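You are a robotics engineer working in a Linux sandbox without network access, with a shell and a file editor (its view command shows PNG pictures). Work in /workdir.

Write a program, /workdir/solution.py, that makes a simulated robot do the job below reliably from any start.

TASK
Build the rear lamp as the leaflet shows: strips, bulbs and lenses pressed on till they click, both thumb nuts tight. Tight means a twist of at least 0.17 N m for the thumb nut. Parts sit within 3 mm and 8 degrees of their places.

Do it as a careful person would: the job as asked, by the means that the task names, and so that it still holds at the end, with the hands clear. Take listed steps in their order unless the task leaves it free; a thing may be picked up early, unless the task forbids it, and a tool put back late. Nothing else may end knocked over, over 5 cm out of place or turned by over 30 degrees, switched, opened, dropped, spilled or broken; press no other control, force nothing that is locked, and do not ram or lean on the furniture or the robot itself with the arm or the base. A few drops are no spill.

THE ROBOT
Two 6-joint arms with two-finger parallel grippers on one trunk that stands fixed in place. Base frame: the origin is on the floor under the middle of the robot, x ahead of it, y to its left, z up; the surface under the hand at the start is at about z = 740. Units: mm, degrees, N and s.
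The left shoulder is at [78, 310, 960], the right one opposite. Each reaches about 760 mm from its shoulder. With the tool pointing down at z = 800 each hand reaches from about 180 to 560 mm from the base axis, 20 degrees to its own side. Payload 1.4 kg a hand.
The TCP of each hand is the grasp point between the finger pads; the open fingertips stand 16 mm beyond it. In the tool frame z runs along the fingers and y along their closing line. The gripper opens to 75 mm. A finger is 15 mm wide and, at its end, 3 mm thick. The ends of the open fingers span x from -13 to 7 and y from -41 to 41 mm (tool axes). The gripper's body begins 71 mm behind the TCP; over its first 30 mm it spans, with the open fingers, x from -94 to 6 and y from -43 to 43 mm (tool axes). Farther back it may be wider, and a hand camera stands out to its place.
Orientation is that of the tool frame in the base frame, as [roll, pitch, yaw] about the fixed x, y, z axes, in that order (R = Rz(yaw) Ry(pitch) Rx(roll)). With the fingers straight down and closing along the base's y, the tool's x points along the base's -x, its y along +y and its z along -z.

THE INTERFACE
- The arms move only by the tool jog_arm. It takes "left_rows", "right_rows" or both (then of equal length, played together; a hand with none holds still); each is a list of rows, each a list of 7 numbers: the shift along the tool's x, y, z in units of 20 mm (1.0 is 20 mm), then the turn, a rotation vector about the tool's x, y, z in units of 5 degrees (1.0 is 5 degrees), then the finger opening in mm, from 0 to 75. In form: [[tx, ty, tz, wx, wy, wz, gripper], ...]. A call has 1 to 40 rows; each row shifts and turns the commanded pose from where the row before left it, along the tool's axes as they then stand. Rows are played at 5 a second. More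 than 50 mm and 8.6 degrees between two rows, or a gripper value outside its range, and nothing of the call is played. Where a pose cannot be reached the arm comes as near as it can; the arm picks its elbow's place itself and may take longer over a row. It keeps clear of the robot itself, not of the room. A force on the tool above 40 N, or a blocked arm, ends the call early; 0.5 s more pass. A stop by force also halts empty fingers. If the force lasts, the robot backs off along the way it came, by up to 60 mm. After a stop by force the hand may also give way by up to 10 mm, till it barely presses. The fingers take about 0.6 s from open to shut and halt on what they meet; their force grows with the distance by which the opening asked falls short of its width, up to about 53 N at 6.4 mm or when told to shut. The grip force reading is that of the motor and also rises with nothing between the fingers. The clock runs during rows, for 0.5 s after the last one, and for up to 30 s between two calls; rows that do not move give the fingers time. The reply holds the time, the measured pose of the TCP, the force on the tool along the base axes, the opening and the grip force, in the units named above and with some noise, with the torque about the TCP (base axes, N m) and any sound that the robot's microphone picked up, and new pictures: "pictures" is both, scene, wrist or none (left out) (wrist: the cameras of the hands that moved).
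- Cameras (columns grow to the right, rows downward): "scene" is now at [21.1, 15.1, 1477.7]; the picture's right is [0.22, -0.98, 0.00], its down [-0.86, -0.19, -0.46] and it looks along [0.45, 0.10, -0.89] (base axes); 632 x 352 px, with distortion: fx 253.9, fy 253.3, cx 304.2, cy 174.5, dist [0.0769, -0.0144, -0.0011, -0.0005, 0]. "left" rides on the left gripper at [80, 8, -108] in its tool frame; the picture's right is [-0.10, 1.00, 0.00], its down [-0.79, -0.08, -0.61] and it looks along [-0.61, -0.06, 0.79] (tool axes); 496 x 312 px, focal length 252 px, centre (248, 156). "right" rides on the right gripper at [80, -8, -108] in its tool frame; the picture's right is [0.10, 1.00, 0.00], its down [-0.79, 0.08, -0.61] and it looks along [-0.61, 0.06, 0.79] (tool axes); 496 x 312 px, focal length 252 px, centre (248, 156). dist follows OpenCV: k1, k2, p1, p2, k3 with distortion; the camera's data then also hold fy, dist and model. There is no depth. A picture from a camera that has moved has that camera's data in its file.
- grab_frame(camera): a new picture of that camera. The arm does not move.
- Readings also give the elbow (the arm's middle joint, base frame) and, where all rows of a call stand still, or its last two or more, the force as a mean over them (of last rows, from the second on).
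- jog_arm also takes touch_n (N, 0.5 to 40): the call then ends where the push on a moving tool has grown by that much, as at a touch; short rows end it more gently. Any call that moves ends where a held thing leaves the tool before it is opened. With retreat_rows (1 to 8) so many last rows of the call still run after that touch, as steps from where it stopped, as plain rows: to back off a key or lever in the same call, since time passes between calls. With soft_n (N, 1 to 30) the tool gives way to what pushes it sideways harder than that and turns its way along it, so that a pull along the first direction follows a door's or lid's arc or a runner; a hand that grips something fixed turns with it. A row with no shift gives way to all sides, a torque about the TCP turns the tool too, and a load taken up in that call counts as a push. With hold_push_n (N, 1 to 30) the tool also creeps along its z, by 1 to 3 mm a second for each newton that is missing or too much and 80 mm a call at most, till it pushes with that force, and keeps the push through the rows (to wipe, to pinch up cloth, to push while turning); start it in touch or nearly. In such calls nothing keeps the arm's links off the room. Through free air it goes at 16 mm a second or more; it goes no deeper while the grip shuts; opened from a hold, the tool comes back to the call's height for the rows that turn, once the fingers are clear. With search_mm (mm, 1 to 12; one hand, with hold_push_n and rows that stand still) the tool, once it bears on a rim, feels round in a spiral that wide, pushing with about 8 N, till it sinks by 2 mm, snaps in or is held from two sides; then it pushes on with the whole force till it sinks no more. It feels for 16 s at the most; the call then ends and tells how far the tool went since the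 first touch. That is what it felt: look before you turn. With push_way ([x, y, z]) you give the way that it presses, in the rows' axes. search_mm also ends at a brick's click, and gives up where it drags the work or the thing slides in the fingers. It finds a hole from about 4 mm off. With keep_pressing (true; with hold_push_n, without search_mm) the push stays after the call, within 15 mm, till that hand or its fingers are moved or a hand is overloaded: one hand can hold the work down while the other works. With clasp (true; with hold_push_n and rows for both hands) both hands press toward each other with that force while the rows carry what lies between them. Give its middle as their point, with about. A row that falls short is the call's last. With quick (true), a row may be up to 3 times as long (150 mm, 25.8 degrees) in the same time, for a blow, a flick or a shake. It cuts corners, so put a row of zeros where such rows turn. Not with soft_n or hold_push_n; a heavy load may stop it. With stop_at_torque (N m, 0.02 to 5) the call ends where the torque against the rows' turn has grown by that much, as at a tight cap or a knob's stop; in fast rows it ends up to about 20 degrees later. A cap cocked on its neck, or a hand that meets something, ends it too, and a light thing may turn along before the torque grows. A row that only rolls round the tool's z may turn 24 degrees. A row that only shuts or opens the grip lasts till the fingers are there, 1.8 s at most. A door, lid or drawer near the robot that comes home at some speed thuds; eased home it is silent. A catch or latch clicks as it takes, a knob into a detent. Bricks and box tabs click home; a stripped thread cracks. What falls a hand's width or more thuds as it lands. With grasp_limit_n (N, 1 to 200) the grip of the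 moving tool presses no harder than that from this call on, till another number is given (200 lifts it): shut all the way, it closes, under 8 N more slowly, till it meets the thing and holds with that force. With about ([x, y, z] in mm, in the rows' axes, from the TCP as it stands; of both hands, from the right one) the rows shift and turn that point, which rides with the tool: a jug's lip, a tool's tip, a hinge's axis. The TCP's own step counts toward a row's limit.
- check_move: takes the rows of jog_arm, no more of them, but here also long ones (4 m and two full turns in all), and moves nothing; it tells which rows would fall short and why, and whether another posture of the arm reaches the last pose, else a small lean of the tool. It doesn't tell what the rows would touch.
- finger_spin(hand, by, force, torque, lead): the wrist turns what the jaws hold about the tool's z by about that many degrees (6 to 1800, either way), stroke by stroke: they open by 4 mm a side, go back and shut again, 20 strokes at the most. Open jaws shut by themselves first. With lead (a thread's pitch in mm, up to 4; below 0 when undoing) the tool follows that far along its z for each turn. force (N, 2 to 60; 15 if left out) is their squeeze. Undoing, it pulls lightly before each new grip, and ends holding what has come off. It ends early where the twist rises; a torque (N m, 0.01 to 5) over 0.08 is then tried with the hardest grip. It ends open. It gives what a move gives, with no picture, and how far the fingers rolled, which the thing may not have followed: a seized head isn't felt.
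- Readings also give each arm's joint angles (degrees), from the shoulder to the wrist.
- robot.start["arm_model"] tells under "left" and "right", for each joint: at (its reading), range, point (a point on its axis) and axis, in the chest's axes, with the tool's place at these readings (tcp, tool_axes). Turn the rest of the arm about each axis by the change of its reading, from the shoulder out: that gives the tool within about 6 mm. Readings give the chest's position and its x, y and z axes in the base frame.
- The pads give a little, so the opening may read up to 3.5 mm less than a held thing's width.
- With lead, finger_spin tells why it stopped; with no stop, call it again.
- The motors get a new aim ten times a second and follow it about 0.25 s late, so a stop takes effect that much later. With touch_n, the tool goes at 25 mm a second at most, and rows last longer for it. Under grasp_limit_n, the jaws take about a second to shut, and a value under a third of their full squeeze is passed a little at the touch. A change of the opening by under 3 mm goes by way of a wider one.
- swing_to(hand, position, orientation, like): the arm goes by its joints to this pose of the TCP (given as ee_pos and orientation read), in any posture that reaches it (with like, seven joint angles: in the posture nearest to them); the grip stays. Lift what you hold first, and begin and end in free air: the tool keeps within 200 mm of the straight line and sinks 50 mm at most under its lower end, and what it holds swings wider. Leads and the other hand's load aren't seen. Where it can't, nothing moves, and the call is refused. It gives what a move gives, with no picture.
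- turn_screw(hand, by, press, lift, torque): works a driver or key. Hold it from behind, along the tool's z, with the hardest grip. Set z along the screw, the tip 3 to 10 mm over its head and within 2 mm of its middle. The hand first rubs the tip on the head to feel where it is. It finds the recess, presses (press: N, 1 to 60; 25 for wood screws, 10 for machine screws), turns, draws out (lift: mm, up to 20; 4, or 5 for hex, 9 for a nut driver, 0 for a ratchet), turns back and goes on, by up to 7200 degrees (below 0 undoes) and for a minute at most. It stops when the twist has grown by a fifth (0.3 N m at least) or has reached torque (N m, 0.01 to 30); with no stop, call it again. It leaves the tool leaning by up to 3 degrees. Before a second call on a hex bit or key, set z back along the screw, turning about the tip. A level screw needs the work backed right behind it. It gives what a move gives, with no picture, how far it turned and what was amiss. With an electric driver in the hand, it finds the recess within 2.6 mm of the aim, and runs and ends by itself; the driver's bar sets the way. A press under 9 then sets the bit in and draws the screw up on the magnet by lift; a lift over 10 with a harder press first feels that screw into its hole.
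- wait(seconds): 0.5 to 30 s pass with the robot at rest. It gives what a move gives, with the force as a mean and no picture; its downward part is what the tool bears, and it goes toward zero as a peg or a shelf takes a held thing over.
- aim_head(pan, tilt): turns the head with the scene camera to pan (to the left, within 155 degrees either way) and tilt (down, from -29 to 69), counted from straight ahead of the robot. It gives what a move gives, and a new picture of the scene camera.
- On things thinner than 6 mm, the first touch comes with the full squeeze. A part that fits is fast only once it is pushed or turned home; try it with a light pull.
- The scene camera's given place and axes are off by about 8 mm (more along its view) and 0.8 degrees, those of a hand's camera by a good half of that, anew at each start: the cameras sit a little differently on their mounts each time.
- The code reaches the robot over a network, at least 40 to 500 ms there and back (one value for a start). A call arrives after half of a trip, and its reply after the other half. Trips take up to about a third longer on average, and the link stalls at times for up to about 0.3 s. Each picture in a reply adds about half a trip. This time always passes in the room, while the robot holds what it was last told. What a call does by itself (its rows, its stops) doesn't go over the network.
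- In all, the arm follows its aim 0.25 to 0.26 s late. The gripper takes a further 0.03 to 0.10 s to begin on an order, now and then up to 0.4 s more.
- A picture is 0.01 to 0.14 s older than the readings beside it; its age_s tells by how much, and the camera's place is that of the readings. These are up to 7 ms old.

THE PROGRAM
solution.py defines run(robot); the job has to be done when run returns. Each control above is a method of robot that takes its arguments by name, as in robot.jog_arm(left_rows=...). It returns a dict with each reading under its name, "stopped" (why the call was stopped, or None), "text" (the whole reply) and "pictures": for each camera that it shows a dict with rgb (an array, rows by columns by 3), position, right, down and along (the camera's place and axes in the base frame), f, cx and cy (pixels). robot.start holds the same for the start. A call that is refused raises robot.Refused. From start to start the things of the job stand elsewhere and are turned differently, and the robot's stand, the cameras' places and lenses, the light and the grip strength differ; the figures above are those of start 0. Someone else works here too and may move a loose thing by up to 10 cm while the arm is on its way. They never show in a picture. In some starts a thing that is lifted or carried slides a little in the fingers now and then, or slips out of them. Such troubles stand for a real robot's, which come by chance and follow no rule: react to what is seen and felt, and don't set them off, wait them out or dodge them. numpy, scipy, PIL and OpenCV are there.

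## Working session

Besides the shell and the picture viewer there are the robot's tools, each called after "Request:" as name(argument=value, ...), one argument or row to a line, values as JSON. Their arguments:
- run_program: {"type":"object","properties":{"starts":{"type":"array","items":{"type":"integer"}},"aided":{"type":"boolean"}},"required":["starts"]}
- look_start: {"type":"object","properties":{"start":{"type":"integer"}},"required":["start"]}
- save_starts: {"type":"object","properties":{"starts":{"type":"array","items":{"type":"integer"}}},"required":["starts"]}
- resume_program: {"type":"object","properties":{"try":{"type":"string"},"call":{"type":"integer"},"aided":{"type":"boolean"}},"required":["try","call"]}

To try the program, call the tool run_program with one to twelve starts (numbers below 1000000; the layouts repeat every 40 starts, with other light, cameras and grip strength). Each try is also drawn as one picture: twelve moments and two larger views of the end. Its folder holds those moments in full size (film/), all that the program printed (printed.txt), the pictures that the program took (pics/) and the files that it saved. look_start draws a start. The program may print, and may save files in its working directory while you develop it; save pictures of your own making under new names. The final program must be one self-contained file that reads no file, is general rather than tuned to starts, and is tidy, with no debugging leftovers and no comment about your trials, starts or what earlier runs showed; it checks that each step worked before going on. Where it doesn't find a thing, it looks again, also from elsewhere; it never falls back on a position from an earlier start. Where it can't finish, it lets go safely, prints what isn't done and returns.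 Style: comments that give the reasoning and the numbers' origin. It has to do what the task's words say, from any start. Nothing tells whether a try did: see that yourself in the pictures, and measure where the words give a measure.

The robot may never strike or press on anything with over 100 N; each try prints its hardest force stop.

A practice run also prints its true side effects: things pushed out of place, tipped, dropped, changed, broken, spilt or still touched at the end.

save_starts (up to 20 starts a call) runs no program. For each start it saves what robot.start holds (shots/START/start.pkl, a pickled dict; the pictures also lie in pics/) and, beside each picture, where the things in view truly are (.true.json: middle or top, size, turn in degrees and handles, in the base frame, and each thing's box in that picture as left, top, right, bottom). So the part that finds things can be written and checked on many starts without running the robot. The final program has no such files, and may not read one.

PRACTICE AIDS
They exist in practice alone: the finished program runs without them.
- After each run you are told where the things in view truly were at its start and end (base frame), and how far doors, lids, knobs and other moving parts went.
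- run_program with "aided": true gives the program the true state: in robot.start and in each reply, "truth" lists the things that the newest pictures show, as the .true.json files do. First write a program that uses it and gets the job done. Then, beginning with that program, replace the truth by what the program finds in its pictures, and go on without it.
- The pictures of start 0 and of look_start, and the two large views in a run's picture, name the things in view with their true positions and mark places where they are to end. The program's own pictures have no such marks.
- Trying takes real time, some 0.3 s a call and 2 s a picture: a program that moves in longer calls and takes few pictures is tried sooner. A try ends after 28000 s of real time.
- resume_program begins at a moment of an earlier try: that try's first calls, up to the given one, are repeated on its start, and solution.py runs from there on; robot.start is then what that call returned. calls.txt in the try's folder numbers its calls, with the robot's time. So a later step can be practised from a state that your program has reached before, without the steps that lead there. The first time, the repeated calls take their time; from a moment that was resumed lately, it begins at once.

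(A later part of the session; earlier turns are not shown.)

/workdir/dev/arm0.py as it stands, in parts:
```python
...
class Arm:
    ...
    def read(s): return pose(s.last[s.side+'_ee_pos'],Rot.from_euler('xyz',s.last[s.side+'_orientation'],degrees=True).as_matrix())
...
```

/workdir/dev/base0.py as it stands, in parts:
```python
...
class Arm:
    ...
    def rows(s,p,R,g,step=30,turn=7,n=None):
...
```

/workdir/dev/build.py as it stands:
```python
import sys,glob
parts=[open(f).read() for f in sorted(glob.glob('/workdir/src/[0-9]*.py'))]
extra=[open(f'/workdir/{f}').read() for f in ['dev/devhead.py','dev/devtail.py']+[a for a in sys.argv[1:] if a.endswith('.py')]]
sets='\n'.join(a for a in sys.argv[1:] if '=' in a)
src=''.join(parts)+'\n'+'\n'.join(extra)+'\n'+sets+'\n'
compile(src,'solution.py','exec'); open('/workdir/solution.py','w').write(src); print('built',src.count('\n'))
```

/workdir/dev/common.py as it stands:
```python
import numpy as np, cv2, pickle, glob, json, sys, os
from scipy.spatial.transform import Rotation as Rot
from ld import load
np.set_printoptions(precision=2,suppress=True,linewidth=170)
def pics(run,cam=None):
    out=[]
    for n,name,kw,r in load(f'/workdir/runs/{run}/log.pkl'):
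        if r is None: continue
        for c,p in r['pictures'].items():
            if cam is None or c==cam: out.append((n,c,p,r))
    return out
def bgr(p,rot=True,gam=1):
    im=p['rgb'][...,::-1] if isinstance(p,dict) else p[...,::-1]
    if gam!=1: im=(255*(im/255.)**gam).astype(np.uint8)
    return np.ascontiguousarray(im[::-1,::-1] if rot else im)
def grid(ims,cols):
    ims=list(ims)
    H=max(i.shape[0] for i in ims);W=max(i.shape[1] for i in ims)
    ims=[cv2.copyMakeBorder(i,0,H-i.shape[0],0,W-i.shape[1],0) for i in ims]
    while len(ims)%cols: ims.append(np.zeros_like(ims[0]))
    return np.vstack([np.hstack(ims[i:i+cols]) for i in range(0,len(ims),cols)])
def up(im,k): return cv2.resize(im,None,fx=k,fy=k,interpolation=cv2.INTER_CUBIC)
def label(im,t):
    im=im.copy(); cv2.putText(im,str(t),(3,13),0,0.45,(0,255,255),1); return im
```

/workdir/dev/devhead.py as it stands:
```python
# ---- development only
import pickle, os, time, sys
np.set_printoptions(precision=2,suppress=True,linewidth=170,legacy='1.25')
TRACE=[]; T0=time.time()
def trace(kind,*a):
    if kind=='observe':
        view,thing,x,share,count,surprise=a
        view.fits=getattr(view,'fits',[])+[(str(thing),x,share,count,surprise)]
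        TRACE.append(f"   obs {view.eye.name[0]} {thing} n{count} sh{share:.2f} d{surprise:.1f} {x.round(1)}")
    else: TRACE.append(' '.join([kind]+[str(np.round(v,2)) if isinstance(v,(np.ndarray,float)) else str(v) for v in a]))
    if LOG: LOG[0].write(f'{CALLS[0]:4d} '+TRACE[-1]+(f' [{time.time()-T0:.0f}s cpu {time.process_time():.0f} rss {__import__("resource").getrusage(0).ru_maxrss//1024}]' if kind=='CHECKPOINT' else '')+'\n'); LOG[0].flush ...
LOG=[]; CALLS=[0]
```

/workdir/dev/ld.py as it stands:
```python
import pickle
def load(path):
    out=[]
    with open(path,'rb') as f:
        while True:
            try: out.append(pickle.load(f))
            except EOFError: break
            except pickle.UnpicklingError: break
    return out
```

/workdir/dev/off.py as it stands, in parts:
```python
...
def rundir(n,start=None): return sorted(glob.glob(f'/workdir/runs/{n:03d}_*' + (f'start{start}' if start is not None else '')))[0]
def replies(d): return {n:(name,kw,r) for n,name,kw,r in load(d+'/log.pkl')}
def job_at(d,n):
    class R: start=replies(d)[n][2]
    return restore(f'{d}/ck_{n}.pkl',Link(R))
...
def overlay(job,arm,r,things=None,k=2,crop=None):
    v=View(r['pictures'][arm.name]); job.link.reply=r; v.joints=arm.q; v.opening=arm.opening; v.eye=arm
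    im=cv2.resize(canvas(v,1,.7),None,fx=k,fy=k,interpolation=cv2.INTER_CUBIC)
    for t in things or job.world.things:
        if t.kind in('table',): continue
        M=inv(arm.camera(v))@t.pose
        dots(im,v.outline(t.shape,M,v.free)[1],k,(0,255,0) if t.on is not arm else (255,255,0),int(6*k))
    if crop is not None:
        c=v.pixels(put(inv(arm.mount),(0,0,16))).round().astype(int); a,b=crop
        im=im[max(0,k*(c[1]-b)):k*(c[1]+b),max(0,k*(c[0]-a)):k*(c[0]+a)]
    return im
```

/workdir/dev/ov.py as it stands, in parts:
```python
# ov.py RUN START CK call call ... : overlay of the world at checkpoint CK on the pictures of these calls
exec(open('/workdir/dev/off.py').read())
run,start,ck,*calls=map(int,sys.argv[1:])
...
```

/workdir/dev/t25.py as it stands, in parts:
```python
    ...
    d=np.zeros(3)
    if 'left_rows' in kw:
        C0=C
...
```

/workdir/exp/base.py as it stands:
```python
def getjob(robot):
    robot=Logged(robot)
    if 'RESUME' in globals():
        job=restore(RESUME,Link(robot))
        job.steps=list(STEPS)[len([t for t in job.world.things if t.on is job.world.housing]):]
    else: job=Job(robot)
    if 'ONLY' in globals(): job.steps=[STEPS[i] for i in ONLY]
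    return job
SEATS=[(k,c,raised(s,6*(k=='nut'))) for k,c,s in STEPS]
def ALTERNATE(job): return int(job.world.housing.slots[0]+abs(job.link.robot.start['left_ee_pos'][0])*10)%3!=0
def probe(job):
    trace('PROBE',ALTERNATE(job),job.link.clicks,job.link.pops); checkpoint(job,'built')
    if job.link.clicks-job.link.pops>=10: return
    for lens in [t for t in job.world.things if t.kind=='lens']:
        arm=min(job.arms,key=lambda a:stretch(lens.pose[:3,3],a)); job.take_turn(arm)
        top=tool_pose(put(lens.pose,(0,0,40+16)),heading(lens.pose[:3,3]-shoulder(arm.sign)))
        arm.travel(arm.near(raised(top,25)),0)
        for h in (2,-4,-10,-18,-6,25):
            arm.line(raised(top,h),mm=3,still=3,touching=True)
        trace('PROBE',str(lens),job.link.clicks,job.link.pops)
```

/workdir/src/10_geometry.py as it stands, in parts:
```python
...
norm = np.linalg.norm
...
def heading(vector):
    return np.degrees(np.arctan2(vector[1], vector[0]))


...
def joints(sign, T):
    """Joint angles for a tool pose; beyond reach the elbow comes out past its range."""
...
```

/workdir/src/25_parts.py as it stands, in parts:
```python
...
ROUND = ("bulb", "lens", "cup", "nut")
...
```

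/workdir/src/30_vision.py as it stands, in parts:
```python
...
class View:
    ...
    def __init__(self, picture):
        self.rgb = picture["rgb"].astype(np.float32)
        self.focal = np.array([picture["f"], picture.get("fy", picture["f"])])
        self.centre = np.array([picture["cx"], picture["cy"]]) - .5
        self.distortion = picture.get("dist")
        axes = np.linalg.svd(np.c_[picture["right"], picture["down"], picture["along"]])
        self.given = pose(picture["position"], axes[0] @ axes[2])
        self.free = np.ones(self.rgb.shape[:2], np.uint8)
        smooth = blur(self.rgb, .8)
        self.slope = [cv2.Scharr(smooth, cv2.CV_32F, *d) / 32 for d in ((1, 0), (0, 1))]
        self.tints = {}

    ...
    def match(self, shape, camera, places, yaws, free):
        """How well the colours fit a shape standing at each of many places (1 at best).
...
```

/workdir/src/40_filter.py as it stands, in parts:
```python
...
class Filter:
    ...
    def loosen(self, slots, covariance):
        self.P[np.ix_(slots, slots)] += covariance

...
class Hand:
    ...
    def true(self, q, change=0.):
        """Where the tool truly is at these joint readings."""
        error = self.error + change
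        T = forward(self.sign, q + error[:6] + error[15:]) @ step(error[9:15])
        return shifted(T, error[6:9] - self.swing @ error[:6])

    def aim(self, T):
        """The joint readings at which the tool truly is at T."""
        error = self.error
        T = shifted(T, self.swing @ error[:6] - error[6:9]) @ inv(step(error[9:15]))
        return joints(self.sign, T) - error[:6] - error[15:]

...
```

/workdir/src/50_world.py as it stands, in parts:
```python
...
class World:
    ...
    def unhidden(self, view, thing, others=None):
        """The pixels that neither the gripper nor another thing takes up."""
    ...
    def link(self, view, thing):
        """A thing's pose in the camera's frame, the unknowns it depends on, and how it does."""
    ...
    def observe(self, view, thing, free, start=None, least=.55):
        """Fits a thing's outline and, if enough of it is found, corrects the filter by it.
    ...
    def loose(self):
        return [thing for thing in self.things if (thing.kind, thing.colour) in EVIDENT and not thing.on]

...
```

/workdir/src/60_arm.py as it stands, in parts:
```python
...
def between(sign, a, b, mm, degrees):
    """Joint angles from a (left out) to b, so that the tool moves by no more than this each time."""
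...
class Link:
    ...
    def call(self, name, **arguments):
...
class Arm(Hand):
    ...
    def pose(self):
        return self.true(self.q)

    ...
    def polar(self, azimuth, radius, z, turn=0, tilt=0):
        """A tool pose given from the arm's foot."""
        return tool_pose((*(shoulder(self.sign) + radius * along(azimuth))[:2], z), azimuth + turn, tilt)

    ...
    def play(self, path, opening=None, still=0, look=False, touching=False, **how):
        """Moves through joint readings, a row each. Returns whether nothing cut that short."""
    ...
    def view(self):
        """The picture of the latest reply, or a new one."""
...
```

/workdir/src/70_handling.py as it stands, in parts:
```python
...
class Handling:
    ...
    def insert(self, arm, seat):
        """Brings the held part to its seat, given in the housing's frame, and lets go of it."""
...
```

View /workdir/v/a.png

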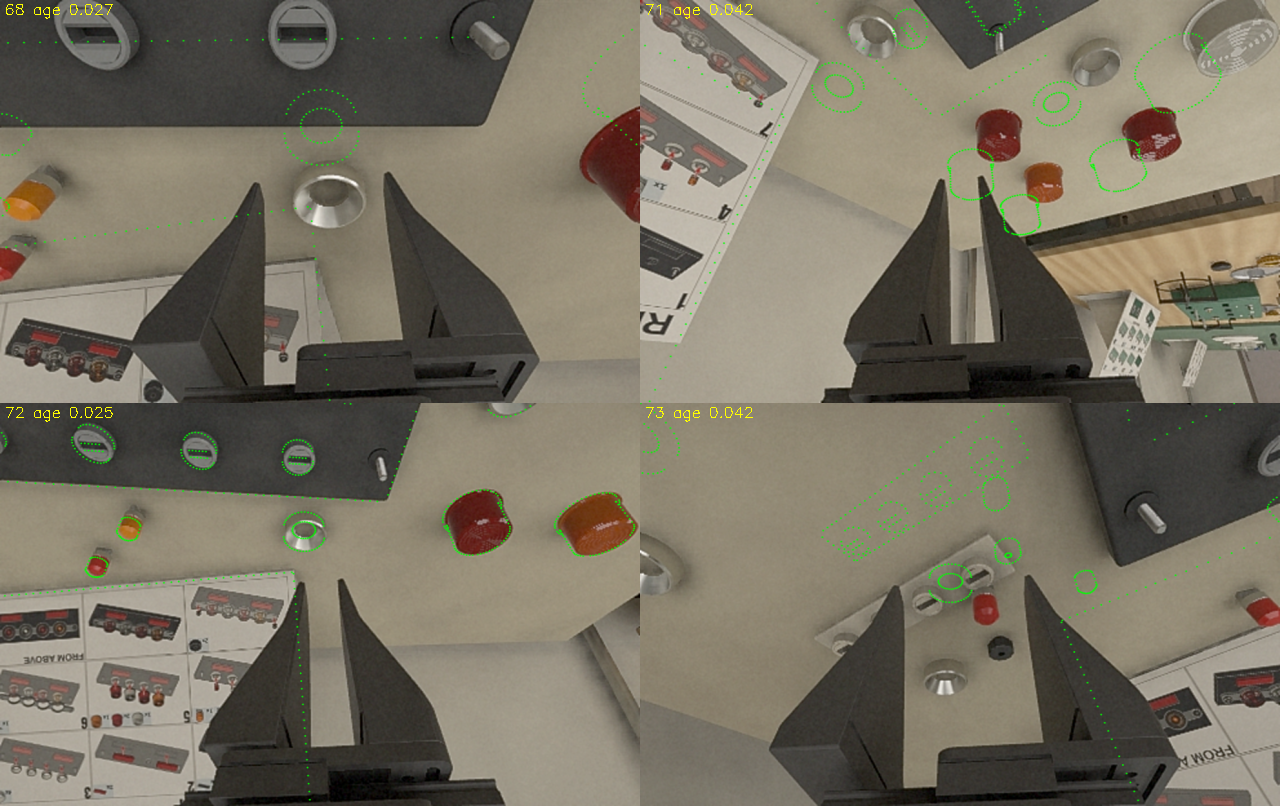

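```bash
cd /workdir; cat > /tmp/a.py <<'E'
exec(open('/workdir/dev/off.py').read())
d=rundir(29,127); R=replies(d); job=job_at(d,67); arm=job.arms[0]; W=job.world
for n in (66,67,68,69,70,71,72,73):
    name,kw,r=R[n]; rows=np.array(kw['left_rows'])
    print(n,r['t'],len(rows),'last rows mm',[round(float(norm(x[:3])*20)) for x in rows[-5:]],'deg',[round(float(norm(x[3:6])*5),1) for x in rows[-5:]],{k:(np.round(v,2) if k in('position','along') else v) for k,v in r['pictures'].get('left',{}).items() if k in('position','age_s')})
print(R[68][2]['text'][:1500])
E
python /tmp/a.py; for s in 156 145 139 159 127 147 124 130; do echo == $s; grep -h "forget" runs/029_start$s/trace.txt | sed -E 's/ +/ /g; s/forget //; s/\.[0-9]+ / /; s/\.[0-9]* ?\]/]/' | tr '\n' '|' | cut -c1-700; echo; done
```

```text
66 154.9 1 last rows mm [9] deg [0.1] {}
67 156.5 4 last rows mm [14, 14, 14, 0] deg [0.1, 0.1, 0.1, 0.0] {'position': array([436.3, 221.4, 934.6]), 'age_s': 0.02}
68 161.3 13 last rows mm [24, 24, 24, 24, 0] deg [8.0, 8.0, 8.0, 8.0, 0.0] {'position': array([491.1, 343.3, 905.5]), 'age_s': 0.027}
69 162.9 3 last rows mm [0, 0, 0] deg [0.0, 0.0, 0.0] {}
70 164.9 6 last rows mm [9, 8, 8, 8, 8] deg [0.1, 0.1, 0.1, 0.1, 0.1] {}
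71 168.0 9 last rows mm [17, 17, 17, 18, 0] deg [7.0, 7.1, 7.1, 7.1, 0.0] {'position': array([ 395.3,  256.3, 1005.3]), 'age_s': 0.042}
72 171.1 8 last rows mm [1, 1, 2, 2, 0] deg [7.1, 7.2, 7.2, 7.3, 0.0] {'position': array([ 354. ,  342.2, 1002. ]), 'age_s': 0.025}
73 176.7 13 last rows mm [41, 42, 42, 43, 0] deg [3.0, 3.0, 3.0, 3.0, 0.0] {'position': array([355.5, -33.9, 961.1]), 'age_s': 0.042}
t: 161.3
left_ee_pos: [601.8, 335.7, 829.3]
left_orientation: [178.4, 18.9, 178.6]
left_force: [-6.3, 0.1, 0.5]
left_wrist_torque: [-0.02, -0.06, -0.03]
left_opening: 56.8
left_grip_force: 0.1
left_joint angles: [-3.4, 62.7, 0.0, 43.5, 55.0, 90.0, -4.5]
left_elbow: [314.2, 315.0, 1080.9]
right_ee_pos: [290.9, -294.5, 996.7]
right_orientation: [-179.1, 9.2, -176.5]
right_force: [0.2, -1.1, 0.2]
right_wrist_torque: [0.02, 0.0, -0.02]
right_opening: 14.9
right_grip_force: 0.0
right_joint angles: [2.1, -7.8, 0.0, 107.1, 71.5, 90.7, -1.4]
right_elbow: [44.1, -301.1, 1222.0]
left joints allow a turn about the tool's z of: [110.0, -120.0]
chest position: [0.0, -0.1, 959.9]
chest axes: [[1.0, 0.0, 0.0], [0.0, 1.0, 0.0], [0.0, 0.0, 1.0]]
head pan, tilt: [24.2, 62.0]
== 156
 73 strip [372 509] 0.87 0.0|

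== 145
 34 white bulb [ 354 -210] 1.0 -0.13| 178 cup [651 689] 1.0 -0.03| 180 white bulb [608 681] 1.0 0.22| 182 cup [651 688] 1.0 0.45|

== 139

== 159

== 127
 29 red bulb [497 -81] 1.0 0.92| 68 orange bulb [585 160] 0.53 0.0| 68 cup [612 327] 1.0 -0.09| 71 white lens [369 514] 1.0 0.21| 71 red lens [596 505] 0.65 -0.28| 71 cup [467 483] 1.0 0.0|

== 147

== 124

== 130
 57 red lens [428 485] 1.0 0.31| 61 white lens [584 345] 0.82 1.16| 306 red lens [426 486] 0.72 0.25| 370 cup [488 1] 0.98 0.38| 404 red lens [424 487] 1.0 0.38|
```

```bash
cd /workdir; cat > /tmp/a.py <<'E'
exec(open('/workdir/dev/off.py').read())
from scipy.optimize import minimize
d=rundir(29,127); R=replies(d); job=job_at(d,67); arm=job.arms[0]; W=job.world
def Q(n):
    job.link.reply=R[n][2]; return arm.q
for n in (68,71,73):
    job.link.reply=R[n][2]; v=arm.view(); free=v.free; q0=v.joints.copy()
    things=[t for t in W.loose() if t.kind in ROUND]+[W.housing]
    def score(q):
        cam=arm.true(q)@arm.mount
        return sum(max(v.match(t.shape,cam,t.pose[None,:3,3],None if t.kind in ROUND else np.array([heading(t.pose[:3,0])]),free)[0],0) for t in things)
    print(n,'q',q0,'prev',Q(n-1),'score',round(score(q0),2))
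    for j in range(6):
        s=[(score(q0+o*np.eye(6)[j]),o) for o in np.arange(-30,30,1.)]; print('   joint',j,np.round(max(s),2),end='')
    qp=Q(n-1); s=[(score(q0+o*(qp-q0)),o) for o in np.arange(0,1,.02)]; print('  along path',np.round(max(s),2))
E
OMP_NUM_THREADS=1 python /tmp/a.py; grep -n " l .*wait\|obs l housing" runs/029_start127/trace.txt | awk '{print $2,$6,$7,$8}' | tr '\n' ';' | cut -c1-900
```

```text
68 q [-3.39 62.58 43.63 54.83 90.05 -4.53] prev [ 27.88  28.3   99.35  39.77  80.7  -67.82] score 0.0
   joint 0 [ 0.44 21.  ]   joint 1 [0.89 5.  ]   joint 2 [2.9 6. ]   joint 3 [ 1.8 10. ]   joint 4 [  0.25 -29.  ]   joint 5 [  0.94 -15.  ]  along path [0.56 0.9 ]
71 q [ -4.1   19.15  91.01  48.32 106.1   48.23] prev [-3.5  58.63 39.77 62.43 89.99 -4.63] score 0.04
   joint 0 [  0.64 -20.  ]   joint 1 [ 1.31 -7.  ]   joint 2 [ 4.06 -6.  ]   joint 3 [ 1.42 -7.  ]   joint 4 [0.57 7.  ]   joint 5 [  0.78 -16.  ]  along path [0.79 0.74]
73 q [46.01 63.15 28.17 64.42 95.06 14.75] prev [-5.79 16.14 95.89 39.44 91.29 -1.31] score 0.06
   joint 0 [ 0.49 10.  ]   joint 1 [1.05 8.  ]   joint 2 [ 3.61 11.  ]   joint 3 [ 0.47 15.  ]   joint 4 [  0.43 -23.  ]   joint 5 [  0.14 -17.  ]  along path [0.27 0.02]
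8 n378 sh0.95 d1.9;9 n313 sh0.96 d1.9;10 n316 sh0.97 d1.5;11 n397 sh0.96 d1.2;12 n272 sh0.95 d2.1;13 n30 sh1.00 d0.6;14 n205 sh0.96 d0.9;15 n0 sh0.00 d0.0;16 n322 sh0.97 d1.2;17 n211 sh0.91 d3.4;18 n129 sh0.97 d1.7;19 n375 sh0.92 d1.7;20 n273 sh0.93 d1.6;21 n223 sh0.98 d1.8;38 n0 sh0.00 d0.0;39 n0 sh0.00 d0.0;44 n155 sh0.88 d3.1;45 n154 sh0.80 d4.3;52 n180 sh0.88 d0.8;53 n30 sh0.57 d0.5;54 n19 sh0.79 d1.1;59 n116 sh0.90 d2.0;60 n136 sh0.87 d1.8;67 n161 sh0.94 d1.0;68 n31 sh0.10 d1.1;71 n93 sh0.13 d1.3;72 n196 sh0.96 d0.6;
```

```bash
cd /workdir; python - <<'E'
import sys; sys.path.insert(0,'/workdir/dev')
from common import load
import numpy as np
pt=0
for n,name,kw,r in load('/workdir/runs/029_start127/log.pkl'):
    if 'left_rows' in kw and (n<22 or n>=52):
        q=r['left_joint angles']; print(n,len(kw['left_rows']),round(r['t']-pt,1),'PIC' if r['pictures'] else '   ',q[1],q[3],q[4],r['left_force'],end=' || ' if n%2 else '\n')
    pt=r['t']
E
grep -n "errors\|mount" runs/029_start127/trace.txt
```

```text
1 11 2.9     -1.6 105.9 75.6 [0.9, 2.8, 1.6] || 5 12 3.7 PIC -25.5 99.6 51.1 [1.2, -0.2, 1.3] || 6 2 1.4 PIC -25.0 99.4 50.4 [0.0, -0.5, -1.9]
7 2 1.4 PIC -24.6 98.8 50.5 [-0.7, -0.9, -1.9] || 8 9 2.7 PIC 27.6 83.7 68.4 [-4.4, 0.7, -1.5]
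9 8 2.7 PIC 17.2 107.8 40.0 [2.5, -0.9, 0.2] || 10 13 3.6 PIC 17.0 108.0 39.2 [0.1, -0.2, -0.4]
11 9 2.9 PIC -9.0 135.8 19.8 [1.6, 0.1, 1.3] || 12 9 2.9 PIC 9.8 103.7 57.8 [-2.8, -1.0, -1.0]
13 5 2.2 PIC 33.1 71.6 66.6 [-3.1, -2.0, -1.7] || 14 8 2.9 PIC 37.5 64.4 69.6 [-2.8, -1.2, -0.3]
15 10 3.2 PIC 21.7 88.1 48.2 [3.4, 2.1, 0.9] || 16 16 4.3 PIC 11.0 102.5 58.0 [2.2, 0.4, -0.1]
17 10 3.3 PIC 32.5 72.8 66.3 [0.0, -0.5, 0.4] || 18 4 2.0 PIC 19.7 90.4 48.5 [3.1, -0.9, 0.5]
19 14 3.9 PIC 19.8 90.0 49.1 [1.7, -0.9, -0.2] || 20 13 3.8 PIC 32.7 72.0 66.3 [-5.4, 1.1, -1.0]
21 12 3.6 PIC 36.2 66.5 69.0 [0.2, -0.1, -0.1] || 52 4 1.5 PIC 26.8 102.8 41.7 [-2.3, -0.6, -1.8]
53 15 4.3 PIC 59.3 49.2 55.8 [0.7, -1.7, 0.0] || 54 4 1.8 PIC 64.7 47.8 50.9 [0.1, -1.4, 0.4]
55 4 1.9     65.9 48.4 48.7 [-0.8, 0.6, 1.4] || 56 2 1.5     65.9 48.4 48.6 [0.2, -1.2, 2.0]
57 2 1.2     65.3 47.1 50.6 [4.6, -6.6, -1.1] || 58 2 1.2     63.4 45.6 54.1 [4.3, -5.8, -0.8]
59 12 3.2 PIC 29.6 98.3 38.6 [2.8, -1.2, -0.7] || 60 5 2.0 PIC 32.5 102.3 31.5 [0.1, 0.4, 0.4]
61 4 1.7     33.3 102.3 31.4 [-1.2, 0.1, 1.0] || 62 5 1.8     33.7 102.5 30.8 [-0.5, -0.2, 0.8]
63 5 1.8     34.1 102.7 30.3 [-0.9, -0.1, 1.8] || 64 2 1.1     34.0 102.7 30.3 [2.5, -0.3, 0.6]
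65 3 1.7     34.0 102.5 30.4 [-0.4, -0.1, 0.2] || 66 1 0.9     32.9 102.3 31.9 [0.4, 0.4, -0.7]
67 4 1.6 PIC 28.3 99.4 39.7 [-0.9, -0.8, -1.1] || 68 13 4.8 PIC 62.7 43.5 55.0 [-6.3, 0.1, 0.5]
69 3 1.6     62.7 43.1 55.1 [-3.3, 0.3, -0.2] || 70 6 2.0     58.7 39.5 62.6 [6.0, 0.4, 0.9]
71 9 3.1 PIC 19.2 91.0 48.3 [2.0, -0.1, 0.4] || 72 8 3.1 PIC 16.1 96.0 39.4 [2.4, -0.1, 0.0]
73 13 5.6 PIC 63.0 28.4 64.3 [-15.5, 16.2, -12.1] || 74 2 2.5 PIC 61.7 31.6 66.8 [4.6, -5.2, 1.2]
75 2 2.4 PIC 64.5 30.8 67.6 [0.6, -1.0, -2.7] || 76 3 2.5 PIC 61.3 29.3 67.7 [2.8, -4.3, 1.6]
77 2 2.2 PIC 63.9 30.6 67.7 [-1.3, 1.0, -2.5] || 78 2 2.1 PIC 62.2 30.8 67.0 [5.8, -5.6, -0.6]
79 30 7.3     -0.5 104.3 68.2 [-0.4, -0.4, -0.7] || 15:   7 mount [  88.16    7.08 -107.75] 0.98
36:  11 errors [ 0.02 -0.1   1.81  6.63 -0.96  0.77 -1.03 -0.92  0.78]
177:  25 mount [  76.5    -5.2  -101.59] 0.95
205:  29 errors [-0.28  0.34  0.61 -1.27  0.14  3.04 -3.97 -6.67  0.14]
```

```bash
cd /workdir; cat > /tmp/a.py <<'E'
exec(open('/workdir/dev/off.py').read())
d=rundir(29,127); R=replies(d)
for n,e in ((68,6),(71,-6),(73,11),(74,11),(75,11),(78,11),(72,0)):
    job=job_at(d,67); arm=job.arms[0]; W=job.world
    job.link.reply=R[n][2]; v=arm.view()
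    things=[t for t in W.loose() if t.kind in ROUND]+[W.housing]
    def score(q):
        cam=arm.true(q)@arm.mount
        return sum(max(v.match(t.shape,cam,t.pose[None,:3,3],None if t.kind in ROUND else np.array([heading(t.pose[:3,0])]),v.free)[0],0) for t in things)
    e=max((score(v.joints+o*np.eye(6)[2]),o) for o in np.arange(-15,15,.25))[1]
    arm.error[17]=e; W.filter.loosen(arm.slots[15:],np.eye(6)*1.); TRACE.clear()
    for _ in range(2):
        for t in things: W.observe(v,t,W.unhidden(v,t))
    print(n,e,arm.error[15:],[l.split()[-8:][0:3] if 0 else ' '.join(l.split()[2:7]) for l in TRACE[len(TRACE)//2:] if ' n0 ' not in l])
E
OMP_NUM_THREADS=1 python /tmp/a.py | cut -c1-330
```

```text
68 5.5 [-0.15 -2.03  8.83 -1.86 -0.05 -0.04] ['orange bulb n34 sh1.00 d0.3', 'cup n72 sh0.83 d0.4 [-0.', 'red lens n29 sh0.86 d1.2', 'red bulb n16 sh1.00 d0.7', 'housing n113 sh0.99 d0.8 [']
71 -5.5 [ 0.27 -1.18 -3.74 -1.08 -0.07  0.17] ['cup n72 sh0.81 d0.3 [', 'white lens n61 sh0.79 d1.2', 'red lens n74 sh0.92 d0.2', 'red lens n74 sh0.89 d2.1', 'cup n72 sh0.62 d1.1 [', 'orange lens n74 sh0.93 d0.7', 'housing n28 sh1.00 d0.6 [']
73 10.5 [ 0.09 -0.88 11.7  -0.27 -0.74  0.87] ['red bulb n16 sh1.00 d0.9', 'nut n42 sh0.95 d0.5 [-0.1', 'cup n72 sh0.61 d1.1 [', 'red bulb n34 sh0.09 d0.6', 'cup n38 sh0.29 d0.5 [', 'housing n45 sh0.70 d0.8 [-0.1']
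74 1.0 [-0.73 -1.69  2.18  0.52 -1.33 -0.2 ] ['red bulb n20 sh1.00 d0.2', 'white bulb n21 sh0.95 d1.1', 'nut n42 sh0.88 d1.4 [', 'cup n72 sh0.83 d0.5 [', 'red bulb n30 sh0.27 d1.4', 'cup n63 sh0.31 d0.5 [', 'housing n23 sh0.39 d0.7 [']
75 1.75 [ 0.17 -1.09  2.86  0.23 -0.16  1.25] ['red bulb n17 sh1.00 d0.7', 'nut n42 sh0.93 d0.3 [-0.', 'cup n72 sh0.44 d1.0 [', 'red bulb n34 sh0.06 d0.2', 'cup n42 sh0.36 d0.9 [', 'housing n49 sh0.82 d0.9 [']
78 2.5 [-0.   -1.28  3.9   0.06 -0.63  0.78] ['red bulb n18 sh1.00 d0.6', 'nut n42 sh0.93 d0.6 [-0.1', 'cup n72 sh0.70 d1.1 [', 'red bulb n30 sh0.10 d0.3', 'cup n52 sh0.45 d0.9 [-0.1', 'housing n40 sh0.87 d0.6 [-0.']
72 0.0 [ 0.15  0.19 -0.31  0.21  0.03 -0.03] ['orange bulb n34 sh1.00 d0.2', 'cup n72 sh0.87 d0.3 [-0.', 'red lens n76 sh0.89 d0.7', 'cup n10 sh0.80 d1.1 [-0.2', 'orange lens n72 sh0.93 d0.1', 'red bulb n34 sh1.00 d0.3', 'housing n196 sh0.96 d0.2 [']
```

```bash
cd /workdir; cat > exp/e2.py <<'E'
def run(robot):
    import pickle
    job=getjob(robot); arm=job.arms[0]
    rows={}
    with open('/workdir/runs/029_start127/log.pkl','rb') as f:
        try:
            while True:
                n,name,kw,r=pickle.load(f); rows[n]=kw
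        except EOFError: pass
    for n in (68,69,70,71,72,73):
        job.link.call('jog_arm',**rows[n])
        if n in (68,71,73):
            for i in range(3): job.link.call('grab_frame',camera='left')
            job.link.call('grab_frame',camera='scene')
E
python dev/build.py exp/base.py exp/e2.py "RESUME='/workdir/runs/029_start127/ck_67.pkl'"
```

```text
built 2176
```

Request:
resume_program(
  try="029_start127",
  call=67,
  aided=true,
)

```text
start 127: the program ran to its end; ended at 178 s after 18 calls; force stops 0; side effects: none; picture: runs/030_start127/film.png
truly, at the start (base frame, mm): lamp housing middle [480.0, 225.0, 764.0], turned -95.0 degrees; reflector cup middle [463.0, 492.0, 747.0], turned -97.0 degrees; reflector cup middle [610.0, 338.0, 747.0], turned 97.0 degrees; reflector cup middle [579.0, -159.0, 747.0], turned 62.0 degrees; reflector cup middle [340.0, -237.0, 747.0], turned 7.0 degrees; bezel middle [297.0, 245.0, 744.0], turned -87.0 degrees; orange bulb middle [584.0, 170.0, 757.0], turned -2.0 degrees; orange lens middle [597.0, 646.0, 760.0], turned 102.0 degrees; red bulb middle [640.0, 109.0, 757.0], turned -109.0 degrees; red lens middle [592.0, 516.0, 760.0], turned 24.0 degrees; white bulb middle [636.0, -42.0, 757.0], turned 87.0 degrees; clear lens middle [364.0, 522.0, 760.0], turned -153.0 degrees; red bulb middle [497.0, -63.0, 763.0], turned -124.0 degrees; red lens middle [445.0, 622.0, 760.0], turned -121.0 degrees; thumb nut middle [570.0, -89.0, 747.0], turned 96.0 degrees; reflex strip middle [273.0, 515.0, 747.0], turned -90.0 degrees
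truly, at the end (base frame, mm): lamp housing middle [480.0, 225.0, 764.0], turned -95.0 degrees; reflector cup middle [463.0, 492.0, 747.0], turned -97.0 degrees; reflector cup middle [610.0, 338.0, 747.0], turned 97.0 degrees; reflector cup middle [579.0, -159.0, 747.0], turned 62.0 degrees; reflector cup middle [340.0, -237.0, 747.0], turned 7.0 degrees; bezel middle [297.0, 245.0, 744.0], turned -87.0 degrees; orange bulb middle [584.0, 170.0, 757.0], turned -2.0 degrees; orange lens middle [597.0, 646.0, 760.0], turned 102.0 degrees; red bulb middle [640.0, 109.0, 757.0], turned -109.0 degrees; red lens middle [592.0, 516.0, 760.0], turned 24.0 degrees; white bulb middle [636.0, -42.0, 757.0], turned 87.0 degrees; clear lens middle [364.0, 522.0, 760.0], turned -153.0 degrees; red bulb middle [497.0, -63.0, 763.0], turned -124.0 degrees; red lens middle [445.0, 622.0, 760.0], turned -121.0 degrees; thumb nut middle [570.0, -89.0, 747.0], turned 96.0 degrees; reflex strip middle [448.0, 328.0, 771.0], turned -95.0 degrees
```

```bash
cd /workdir; cat > /tmp/a.py <<'E'
exec(open('/workdir/dev/off.py').read())
R=replies(rundir(30,127))
for n in sorted(R):
    r=R[n][2]
    if 'left' not in r['pictures'] or n==0: continue
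    job=job_at(rundir(29,127),67); arm=job.arms[0]; W=job.world
    job.link.reply=r; v=arm.view()
    things=[t for t in W.loose() if t.kind in ROUND]+[W.housing]
    def score(q):
        cam=arm.true(q)@arm.mount
        return sum(max(v.match(t.shape,cam,t.pose[None,:3,3],None if t.kind in ROUND else np.array([heading(t.pose[:3,0])]),v.free)[0],0) for t in things)
    print(n,R[n][0],r['t'],r['stopped'],np.round(v.joints,1),r['left_force'],np.round(max((score(v.joints+o*np.eye(6)[2]),o) for o in np.arange(-15,15,.25)),2))
E
OMP_NUM_THREADS=1 python /tmp/a.py | cut -c1-330
```

```text
68 jog_arm 160.0 None [-3.4 62.5 43.6 54.9 90.  -4.6] [-6.4, -0.6, -1.6] [3.33 5.25]Traceback (most recent call last):
  File "/tmp/a.py", line 7, in <module>
    job.link.reply=r; v=arm.view()
                        ~~~~~~~~^^
  File "/workdir/solution.py", line 1273, in view
    view.joints, view.opening = self.q, self.opening
                                ^^^^^^
  File "/workdir/solution.py", line 1178, in q
    roll, pitch, yaw = self.reading("orientation")
                       ~~~~~~~~~~~~^^^^^^^^^^^^^^^
  File "/workdir/solution.py", line 1174, in reading
    return self.link.reply[f"{self.name}_{what}"]
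           ~~~~~~~~~~~~~~~^^^^^^^^^^^^^^^^^^^^^^^
KeyError: 'left_orientation'
```

```bash
cd /workdir; sed -i "s/    job.link.reply=r; v=arm.view()/    last=r if 'left_orientation' in r else last; r={**last,**r}; job.link.reply=r; v=arm.view()/" /tmp/a.py; OMP_NUM_THREADS=1 python /tmp/a.py | cut -c1-330
```

```text
68 jog_arm 160.0 None [-3.4 62.5 43.6 54.9 90.  -4.6] [-6.4, -0.6, -1.6] [3.33 5.25]
69 grab_frame 160.0 None [-3.4 62.5 43.6 54.9 90.  -4.6] [-6.4, -0.6, -1.6] [2.85 3.5 ]
70 grab_frame 160.0 None [-3.4 62.5 43.6 54.9 90.  -4.6] [-6.4, -0.6, -1.6] [2.14 2.  ]
71 grab_frame 160.0 None [-3.4 62.5 43.6 54.9 90.  -4.6] [-6.4, -0.6, -1.6] [1.68 1.25]
75 jog_arm 168.0 None [ -3.9  19.1  90.7  48.1 106.4  48.4] [0.6, 0.2, 0.9] [ 4.67 -6.  ]
76 grab_frame 168.0 None [ -3.9  19.1  90.7  48.1 106.4  48.4] [0.6, 0.2, 0.9] [ 4.52 -3.5 ]
77 grab_frame 168.0 None [ -3.9  19.1  90.7  48.1 106.4  48.4] [0.6, 0.2, 0.9] [ 5.21 -0.75]
78 grab_frame 168.0 None [ -3.9  19.1  90.7  48.1 106.4  48.4] [0.6, 0.2, 0.9] [5.16 0.5 ]
80 jog_arm 172.0 None [-6.  16.2 95.7 39.6 90.7 -1.6] [1.5, 1.0, 0.1] [6.01 0.  ]
81 jog_arm 175.5 None [45.9 62.2 25.6 67.8 95.  14.5] [-4.9, 4.3, -0.6] [ 4.05 10.25]
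82 grab_frame 175.5 None [45.9 62.2 25.6 67.8 95.  14.5] [-4.9, 4.3, -0.6] [ 3.69 11.25]
83 grab_frame 175.5 None [45.9 62.2 25.6 67.8 95.  14.5] [-4.9, 4.3, -0.6] [ 4.01 10.  ]
84 grab_frame 175.5 None [45.9 62.2 25.6 67.8 95.  14.5] [-4.9, 4.3, -0.6] [4.93 5.25]
```

```bash
cd /workdir; cat > exp/e3.py <<'E'
def run(robot):
    job=getjob(robot)
    for arm in job.arms: arm.play(between(arm.sign, arm.q, arm.aim(arm.home), 45, 8))
    def flow(a,b):
        a,b=(cv2.cvtColor(x['rgb'][:130],cv2.COLOR_RGB2GRAY) for x in (a,b))
        p=cv2.goodFeaturesToTrack(a,60,.03,8)
        if p is None: return 0
        q,ok,_=cv2.calcOpticalFlowPyrLK(a,b,p,None,maxLevel=4)
        return round(float(np.median((q-p)[ok[:,0]>0,0,1])),1)
    for arm in job.arms[:1]:
        az=-8 if 0 else 35
        def go(r,z,mm,tilt=20):
            q0=arm.q; T=arm.polar(az,r,z,0,tilt)
            path=between(arm.sign,arm.sent,arm.aim(T),mm,8)
            arm.play(path,15,look=True); r0=job.link.reply; pics=[r0['pictures'][arm.name]]; q1=arm.q
            for i in range(4): pics.append(job.link.call('grab_frame',camera=arm.name)['pictures'][arm.name])
            job.link.call('wait',seconds=1.); pics.append(job.link.call('grab_frame',camera=arm.name)['pictures'][arm.name])
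            job.link.call('wait',seconds=.5)
            trace('GO',len(path),q0[1:4].round(),q1[1:4].round(),r0['stopped'] and 'STOP',r0[arm.name+'_force'],[flow(p,pics[-1]) for p in pics[:-1]])
        go(300,880,45)
        for mm in (45,20):
            go(560,860,mm); go(300,880,mm)
        go(440,880,45); go(560,860,45); go(610,860,45); go(560,860,45); go(440,880,45); go(220,880,45); go(440,880,45)
E
python dev/build.py exp/base.py exp/e3.py
```

```text
built 2185
```

Request:
run_program(
  starts=[127,130,0],
  aided=true,
)

```text
start 127: the program ran to its end; ended at 101 s after 98 calls; force stops 4, the hardest at 40 N; side effects: none; picture: runs/031_start127/film.png
truly, at the start (base frame, mm): lamp housing middle [480.0, 225.0, 764.0], turned -95.0 degrees; reflector cup middle [463.0, 492.0, 747.0], turned -97.0 degrees; reflector cup middle [610.0, 338.0, 747.0], turned 97.0 degrees; reflector cup middle [579.0, -159.0, 747.0], turned 62.0 degrees; reflector cup middle [340.0, -237.0, 747.0], turned 7.0 degrees; bezel middle [297.0, 245.0, 744.0], turned -87.0 degrees; orange bulb middle [584.0, 170.0, 757.0], turned -2.0 degrees; orange lens middle [597.0, 646.0, 760.0], turned 102.0 degrees; red bulb middle [640.0, 109.0, 757.0], turned -109.0 degrees; red lens middle [592.0, 516.0, 760.0], turned 24.0 degrees; white bulb middle [636.0, -42.0, 757.0], turned 87.0 degrees; clear lens middle [364.0, 522.0, 760.0], turned -153.0 degrees; red bulb middle [497.0, -63.0, 763.0], turned -124.0 degrees; red lens middle [445.0, 622.0, 760.0], turned -121.0 degrees; thumb nut middle [570.0, -89.0, 747.0], turned 96.0 degrees; reflex strip middle [273.0, 515.0, 747.0], turned -90.0 degrees
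truly, at the end (base frame, mm): lamp housing middle [480.0, 225.0, 764.0], turned -95.0 degrees; reflector cup middle [463.0, 492.0, 747.0], turned -97.0 degrees; reflector cup middle [610.0, 338.0, 747.0], turned 97.0 degrees; reflector cup middle [579.0, -159.0, 747.0], turned 62.0 degrees; reflector cup middle [340.0, -237.0, 747.0], turned 7.0 degrees; bezel middle [297.0, 245.0, 744.0], turned -87.0 degrees; orange bulb middle [584.0, 170.0, 757.0], turned -2.0 degrees; orange lens middle [597.0, 646.0, 760.0], turned 102.0 degrees; red bulb middle [640.0, 109.0, 757.0], turned -109.0 degrees; red lens middle [592.0, 516.0, 760.0], turned 24.0 degrees; white bulb middle [636.0, -42.0, 757.0], turned 87.0 degrees; clear lens middle [364.0, 522.0, 760.0], turned -153.0 degrees; red bulb middle [497.0, -63.0, 763.0], turned -124.0 degrees; red lens middle [445.0, 622.0, 760.0], turned -121.0 degrees; thumb nut middle [570.0, -89.0, 747.0], turned 96.0 degrees; reflex strip middle [273.0, 515.0, 747.0], turned -90.0 degrees

start 130: the program ran to its end; ended at 105 s after 98 calls; force stops 0; side effects: none; picture: runs/031_start130/film.png
truly, at the start (base frame, mm): lamp housing middle [433.0, 223.0, 764.0], turned -90.0 degrees; reflector cup middle [579.0, 344.0, 747.0], turned -169.0 degrees; reflector cup middle [525.0, 542.0, 747.0], turned -134.0 degrees; reflector cup middle [247.0, -32.0, 747.0], turned -84.0 degrees; reflector cup middle [387.0, -309.0, 747.0], turned 110.0 degrees; bezel middle [274.0, 206.0, 744.0], turned -94.0 degrees; orange bulb middle [545.0, -109.0, 757.0], turned -119.0 degrees; orange lens middle [429.0, 484.0, 760.0], turned -87.0 degrees; red bulb middle [292.0, 254.0, 757.0], turned -83.0 degrees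; white bulb middle [344.0, 203.0, 757.0], turned -77.0 degrees; clear lens middle [305.0, 521.0, 760.0], turned 125.0 degrees; red bulb middle [321.0, 120.0, 757.0], turned -168.0 degrees; red lens middle [391.0, 675.0, 760.0], turned 84.0 degrees; thumb nut middle [539.0, 183.0, 747.0], turned 109.0 degrees; reflex strip middle [501.0, 653.0, 747.0], turned 72.0 degrees; thumb nut middle [486.0, -19.0, 747.0], turned 161.0 degrees
truly, at the end (base frame, mm): lamp housing middle [433.0, 223.0, 764.0], turned -90.0 degrees; reflector cup middle [579.0, 344.0, 747.0], turned -169.0 degrees; reflector cup middle [525.0, 542.0, 747.0], turned -134.0 degrees; reflector cup middle [247.0, -32.0, 747.0], turned -84.0 degrees; reflector cup middle [387.0, -309.0, 747.0], turned 110.0 degrees; bezel middle [274.0, 206.0, 744.0], turned -94.0 degrees; orange bulb middle [545.0, -109.0, 757.0], turned -119.0 degrees; orange lens middle [429.0, 484.0, 760.0], turned -87.0 degrees; red bulb middle [292.0, 254.0, 757.0], turned -83.0 degrees; white bulb middle [344.0, 203.0, 757.0], turned -77.0 degrees; clear lens middle [305.0, 521.0, 760.0], turned 125.0 degrees; red bulb middle [321.0, 120.0, 757.0], turned -168.0 degrees; red lens middle [391.0, 675.0, 760.0], turned 84.0 degrees; thumb nut middle [539.0, 183.0, 747.0], turned 109.0 degrees; reflex strip middle [501.0, 653.0, 747.0], turned 72.0 degrees; thumb nut middle [486.0, -19.0, 747.0], turned 161.0 degrees

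start 0: the program ran to its end; ended at 85 s after 98 calls; force stops 0; side effects: none; picture: runs/031_start0/film.png
truly, at the start (base frame, mm): lamp housing middle [435.0, 150.0, 764.0], turned -90.0 degrees; reflector cup middle [550.0, 251.0, 747.0], turned -39.0 degrees; reflector cup middle [522.0, 471.0, 747.0], turned 138.0 degrees; reflector cup middle [577.0, -154.0, 747.0], turned -86.0 degrees; reflector cup middle [578.0, 25.0, 747.0], turned 146.0 degrees; bezel middle [299.0, 129.0, 744.0], turned 91.0 degrees; orange bulb middle [336.0, -102.0, 757.0], turned 132.0 degrees; orange lens middle [431.0, 419.0, 760.0], turned -159.0 degrees; red bulb middle [556.0, -266.0, 757.0], turned -157.0 degrees; red lens middle [618.0, 500.0, 760.0], turned -163.0 degrees; white bulb middle [375.0, -73.0, 757.0], turned 111.0 degrees; clear lens middle [252.0, 453.0, 760.0], turned 125.0 degrees; red bulb middle [379.0, -198.0, 757.0], turned -54.0 degrees; red lens middle [463.0, 556.0, 760.0], turned 178.0 degrees; thumb nut middle [533.0, 118.0, 747.0], turned 91.0 degrees; reflex strip middle [357.0, 574.0, 747.0], turned 152.0 degrees
truly, at the end (base frame, mm): lamp housing middle [435.0, 150.0, 764.0], turned -90.0 degrees; reflector cup middle [550.0, 251.0, 747.0], turned -39.0 degrees; reflector cup middle [522.0, 471.0, 747.0], turned 138.0 degrees; reflector cup middle [577.0, -154.0, 747.0], turned -86.0 degrees; reflector cup middle [578.0, 25.0, 747.0], turned 146.0 degrees; bezel middle [299.0, 129.0, 744.0], turned 91.0 degrees; orange bulb middle [336.0, -102.0, 757.0], turned 132.0 degrees; orange lens middle [431.0, 419.0, 760.0], turned -159.0 degrees; red bulb middle [556.0, -266.0, 757.0], turned -157.0 degrees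; red lens middle [618.0, 500.0, 760.0], turned -163.0 degrees; white bulb middle [375.0, -73.0, 757.0], turned 111.0 degrees; clear lens middle [252.0, 453.0, 760.0], turned 125.0 degrees; red bulb middle [379.0, -198.0, 757.0], turned -54.0 degrees; red lens middle [463.0, 556.0, 760.0], turned 178.0 degrees; thumb nut middle [533.0, 118.0, 747.0], turned 91.0 degrees; reflex strip middle [357.0, 574.0, 747.0], turned 152.0 degrees
```

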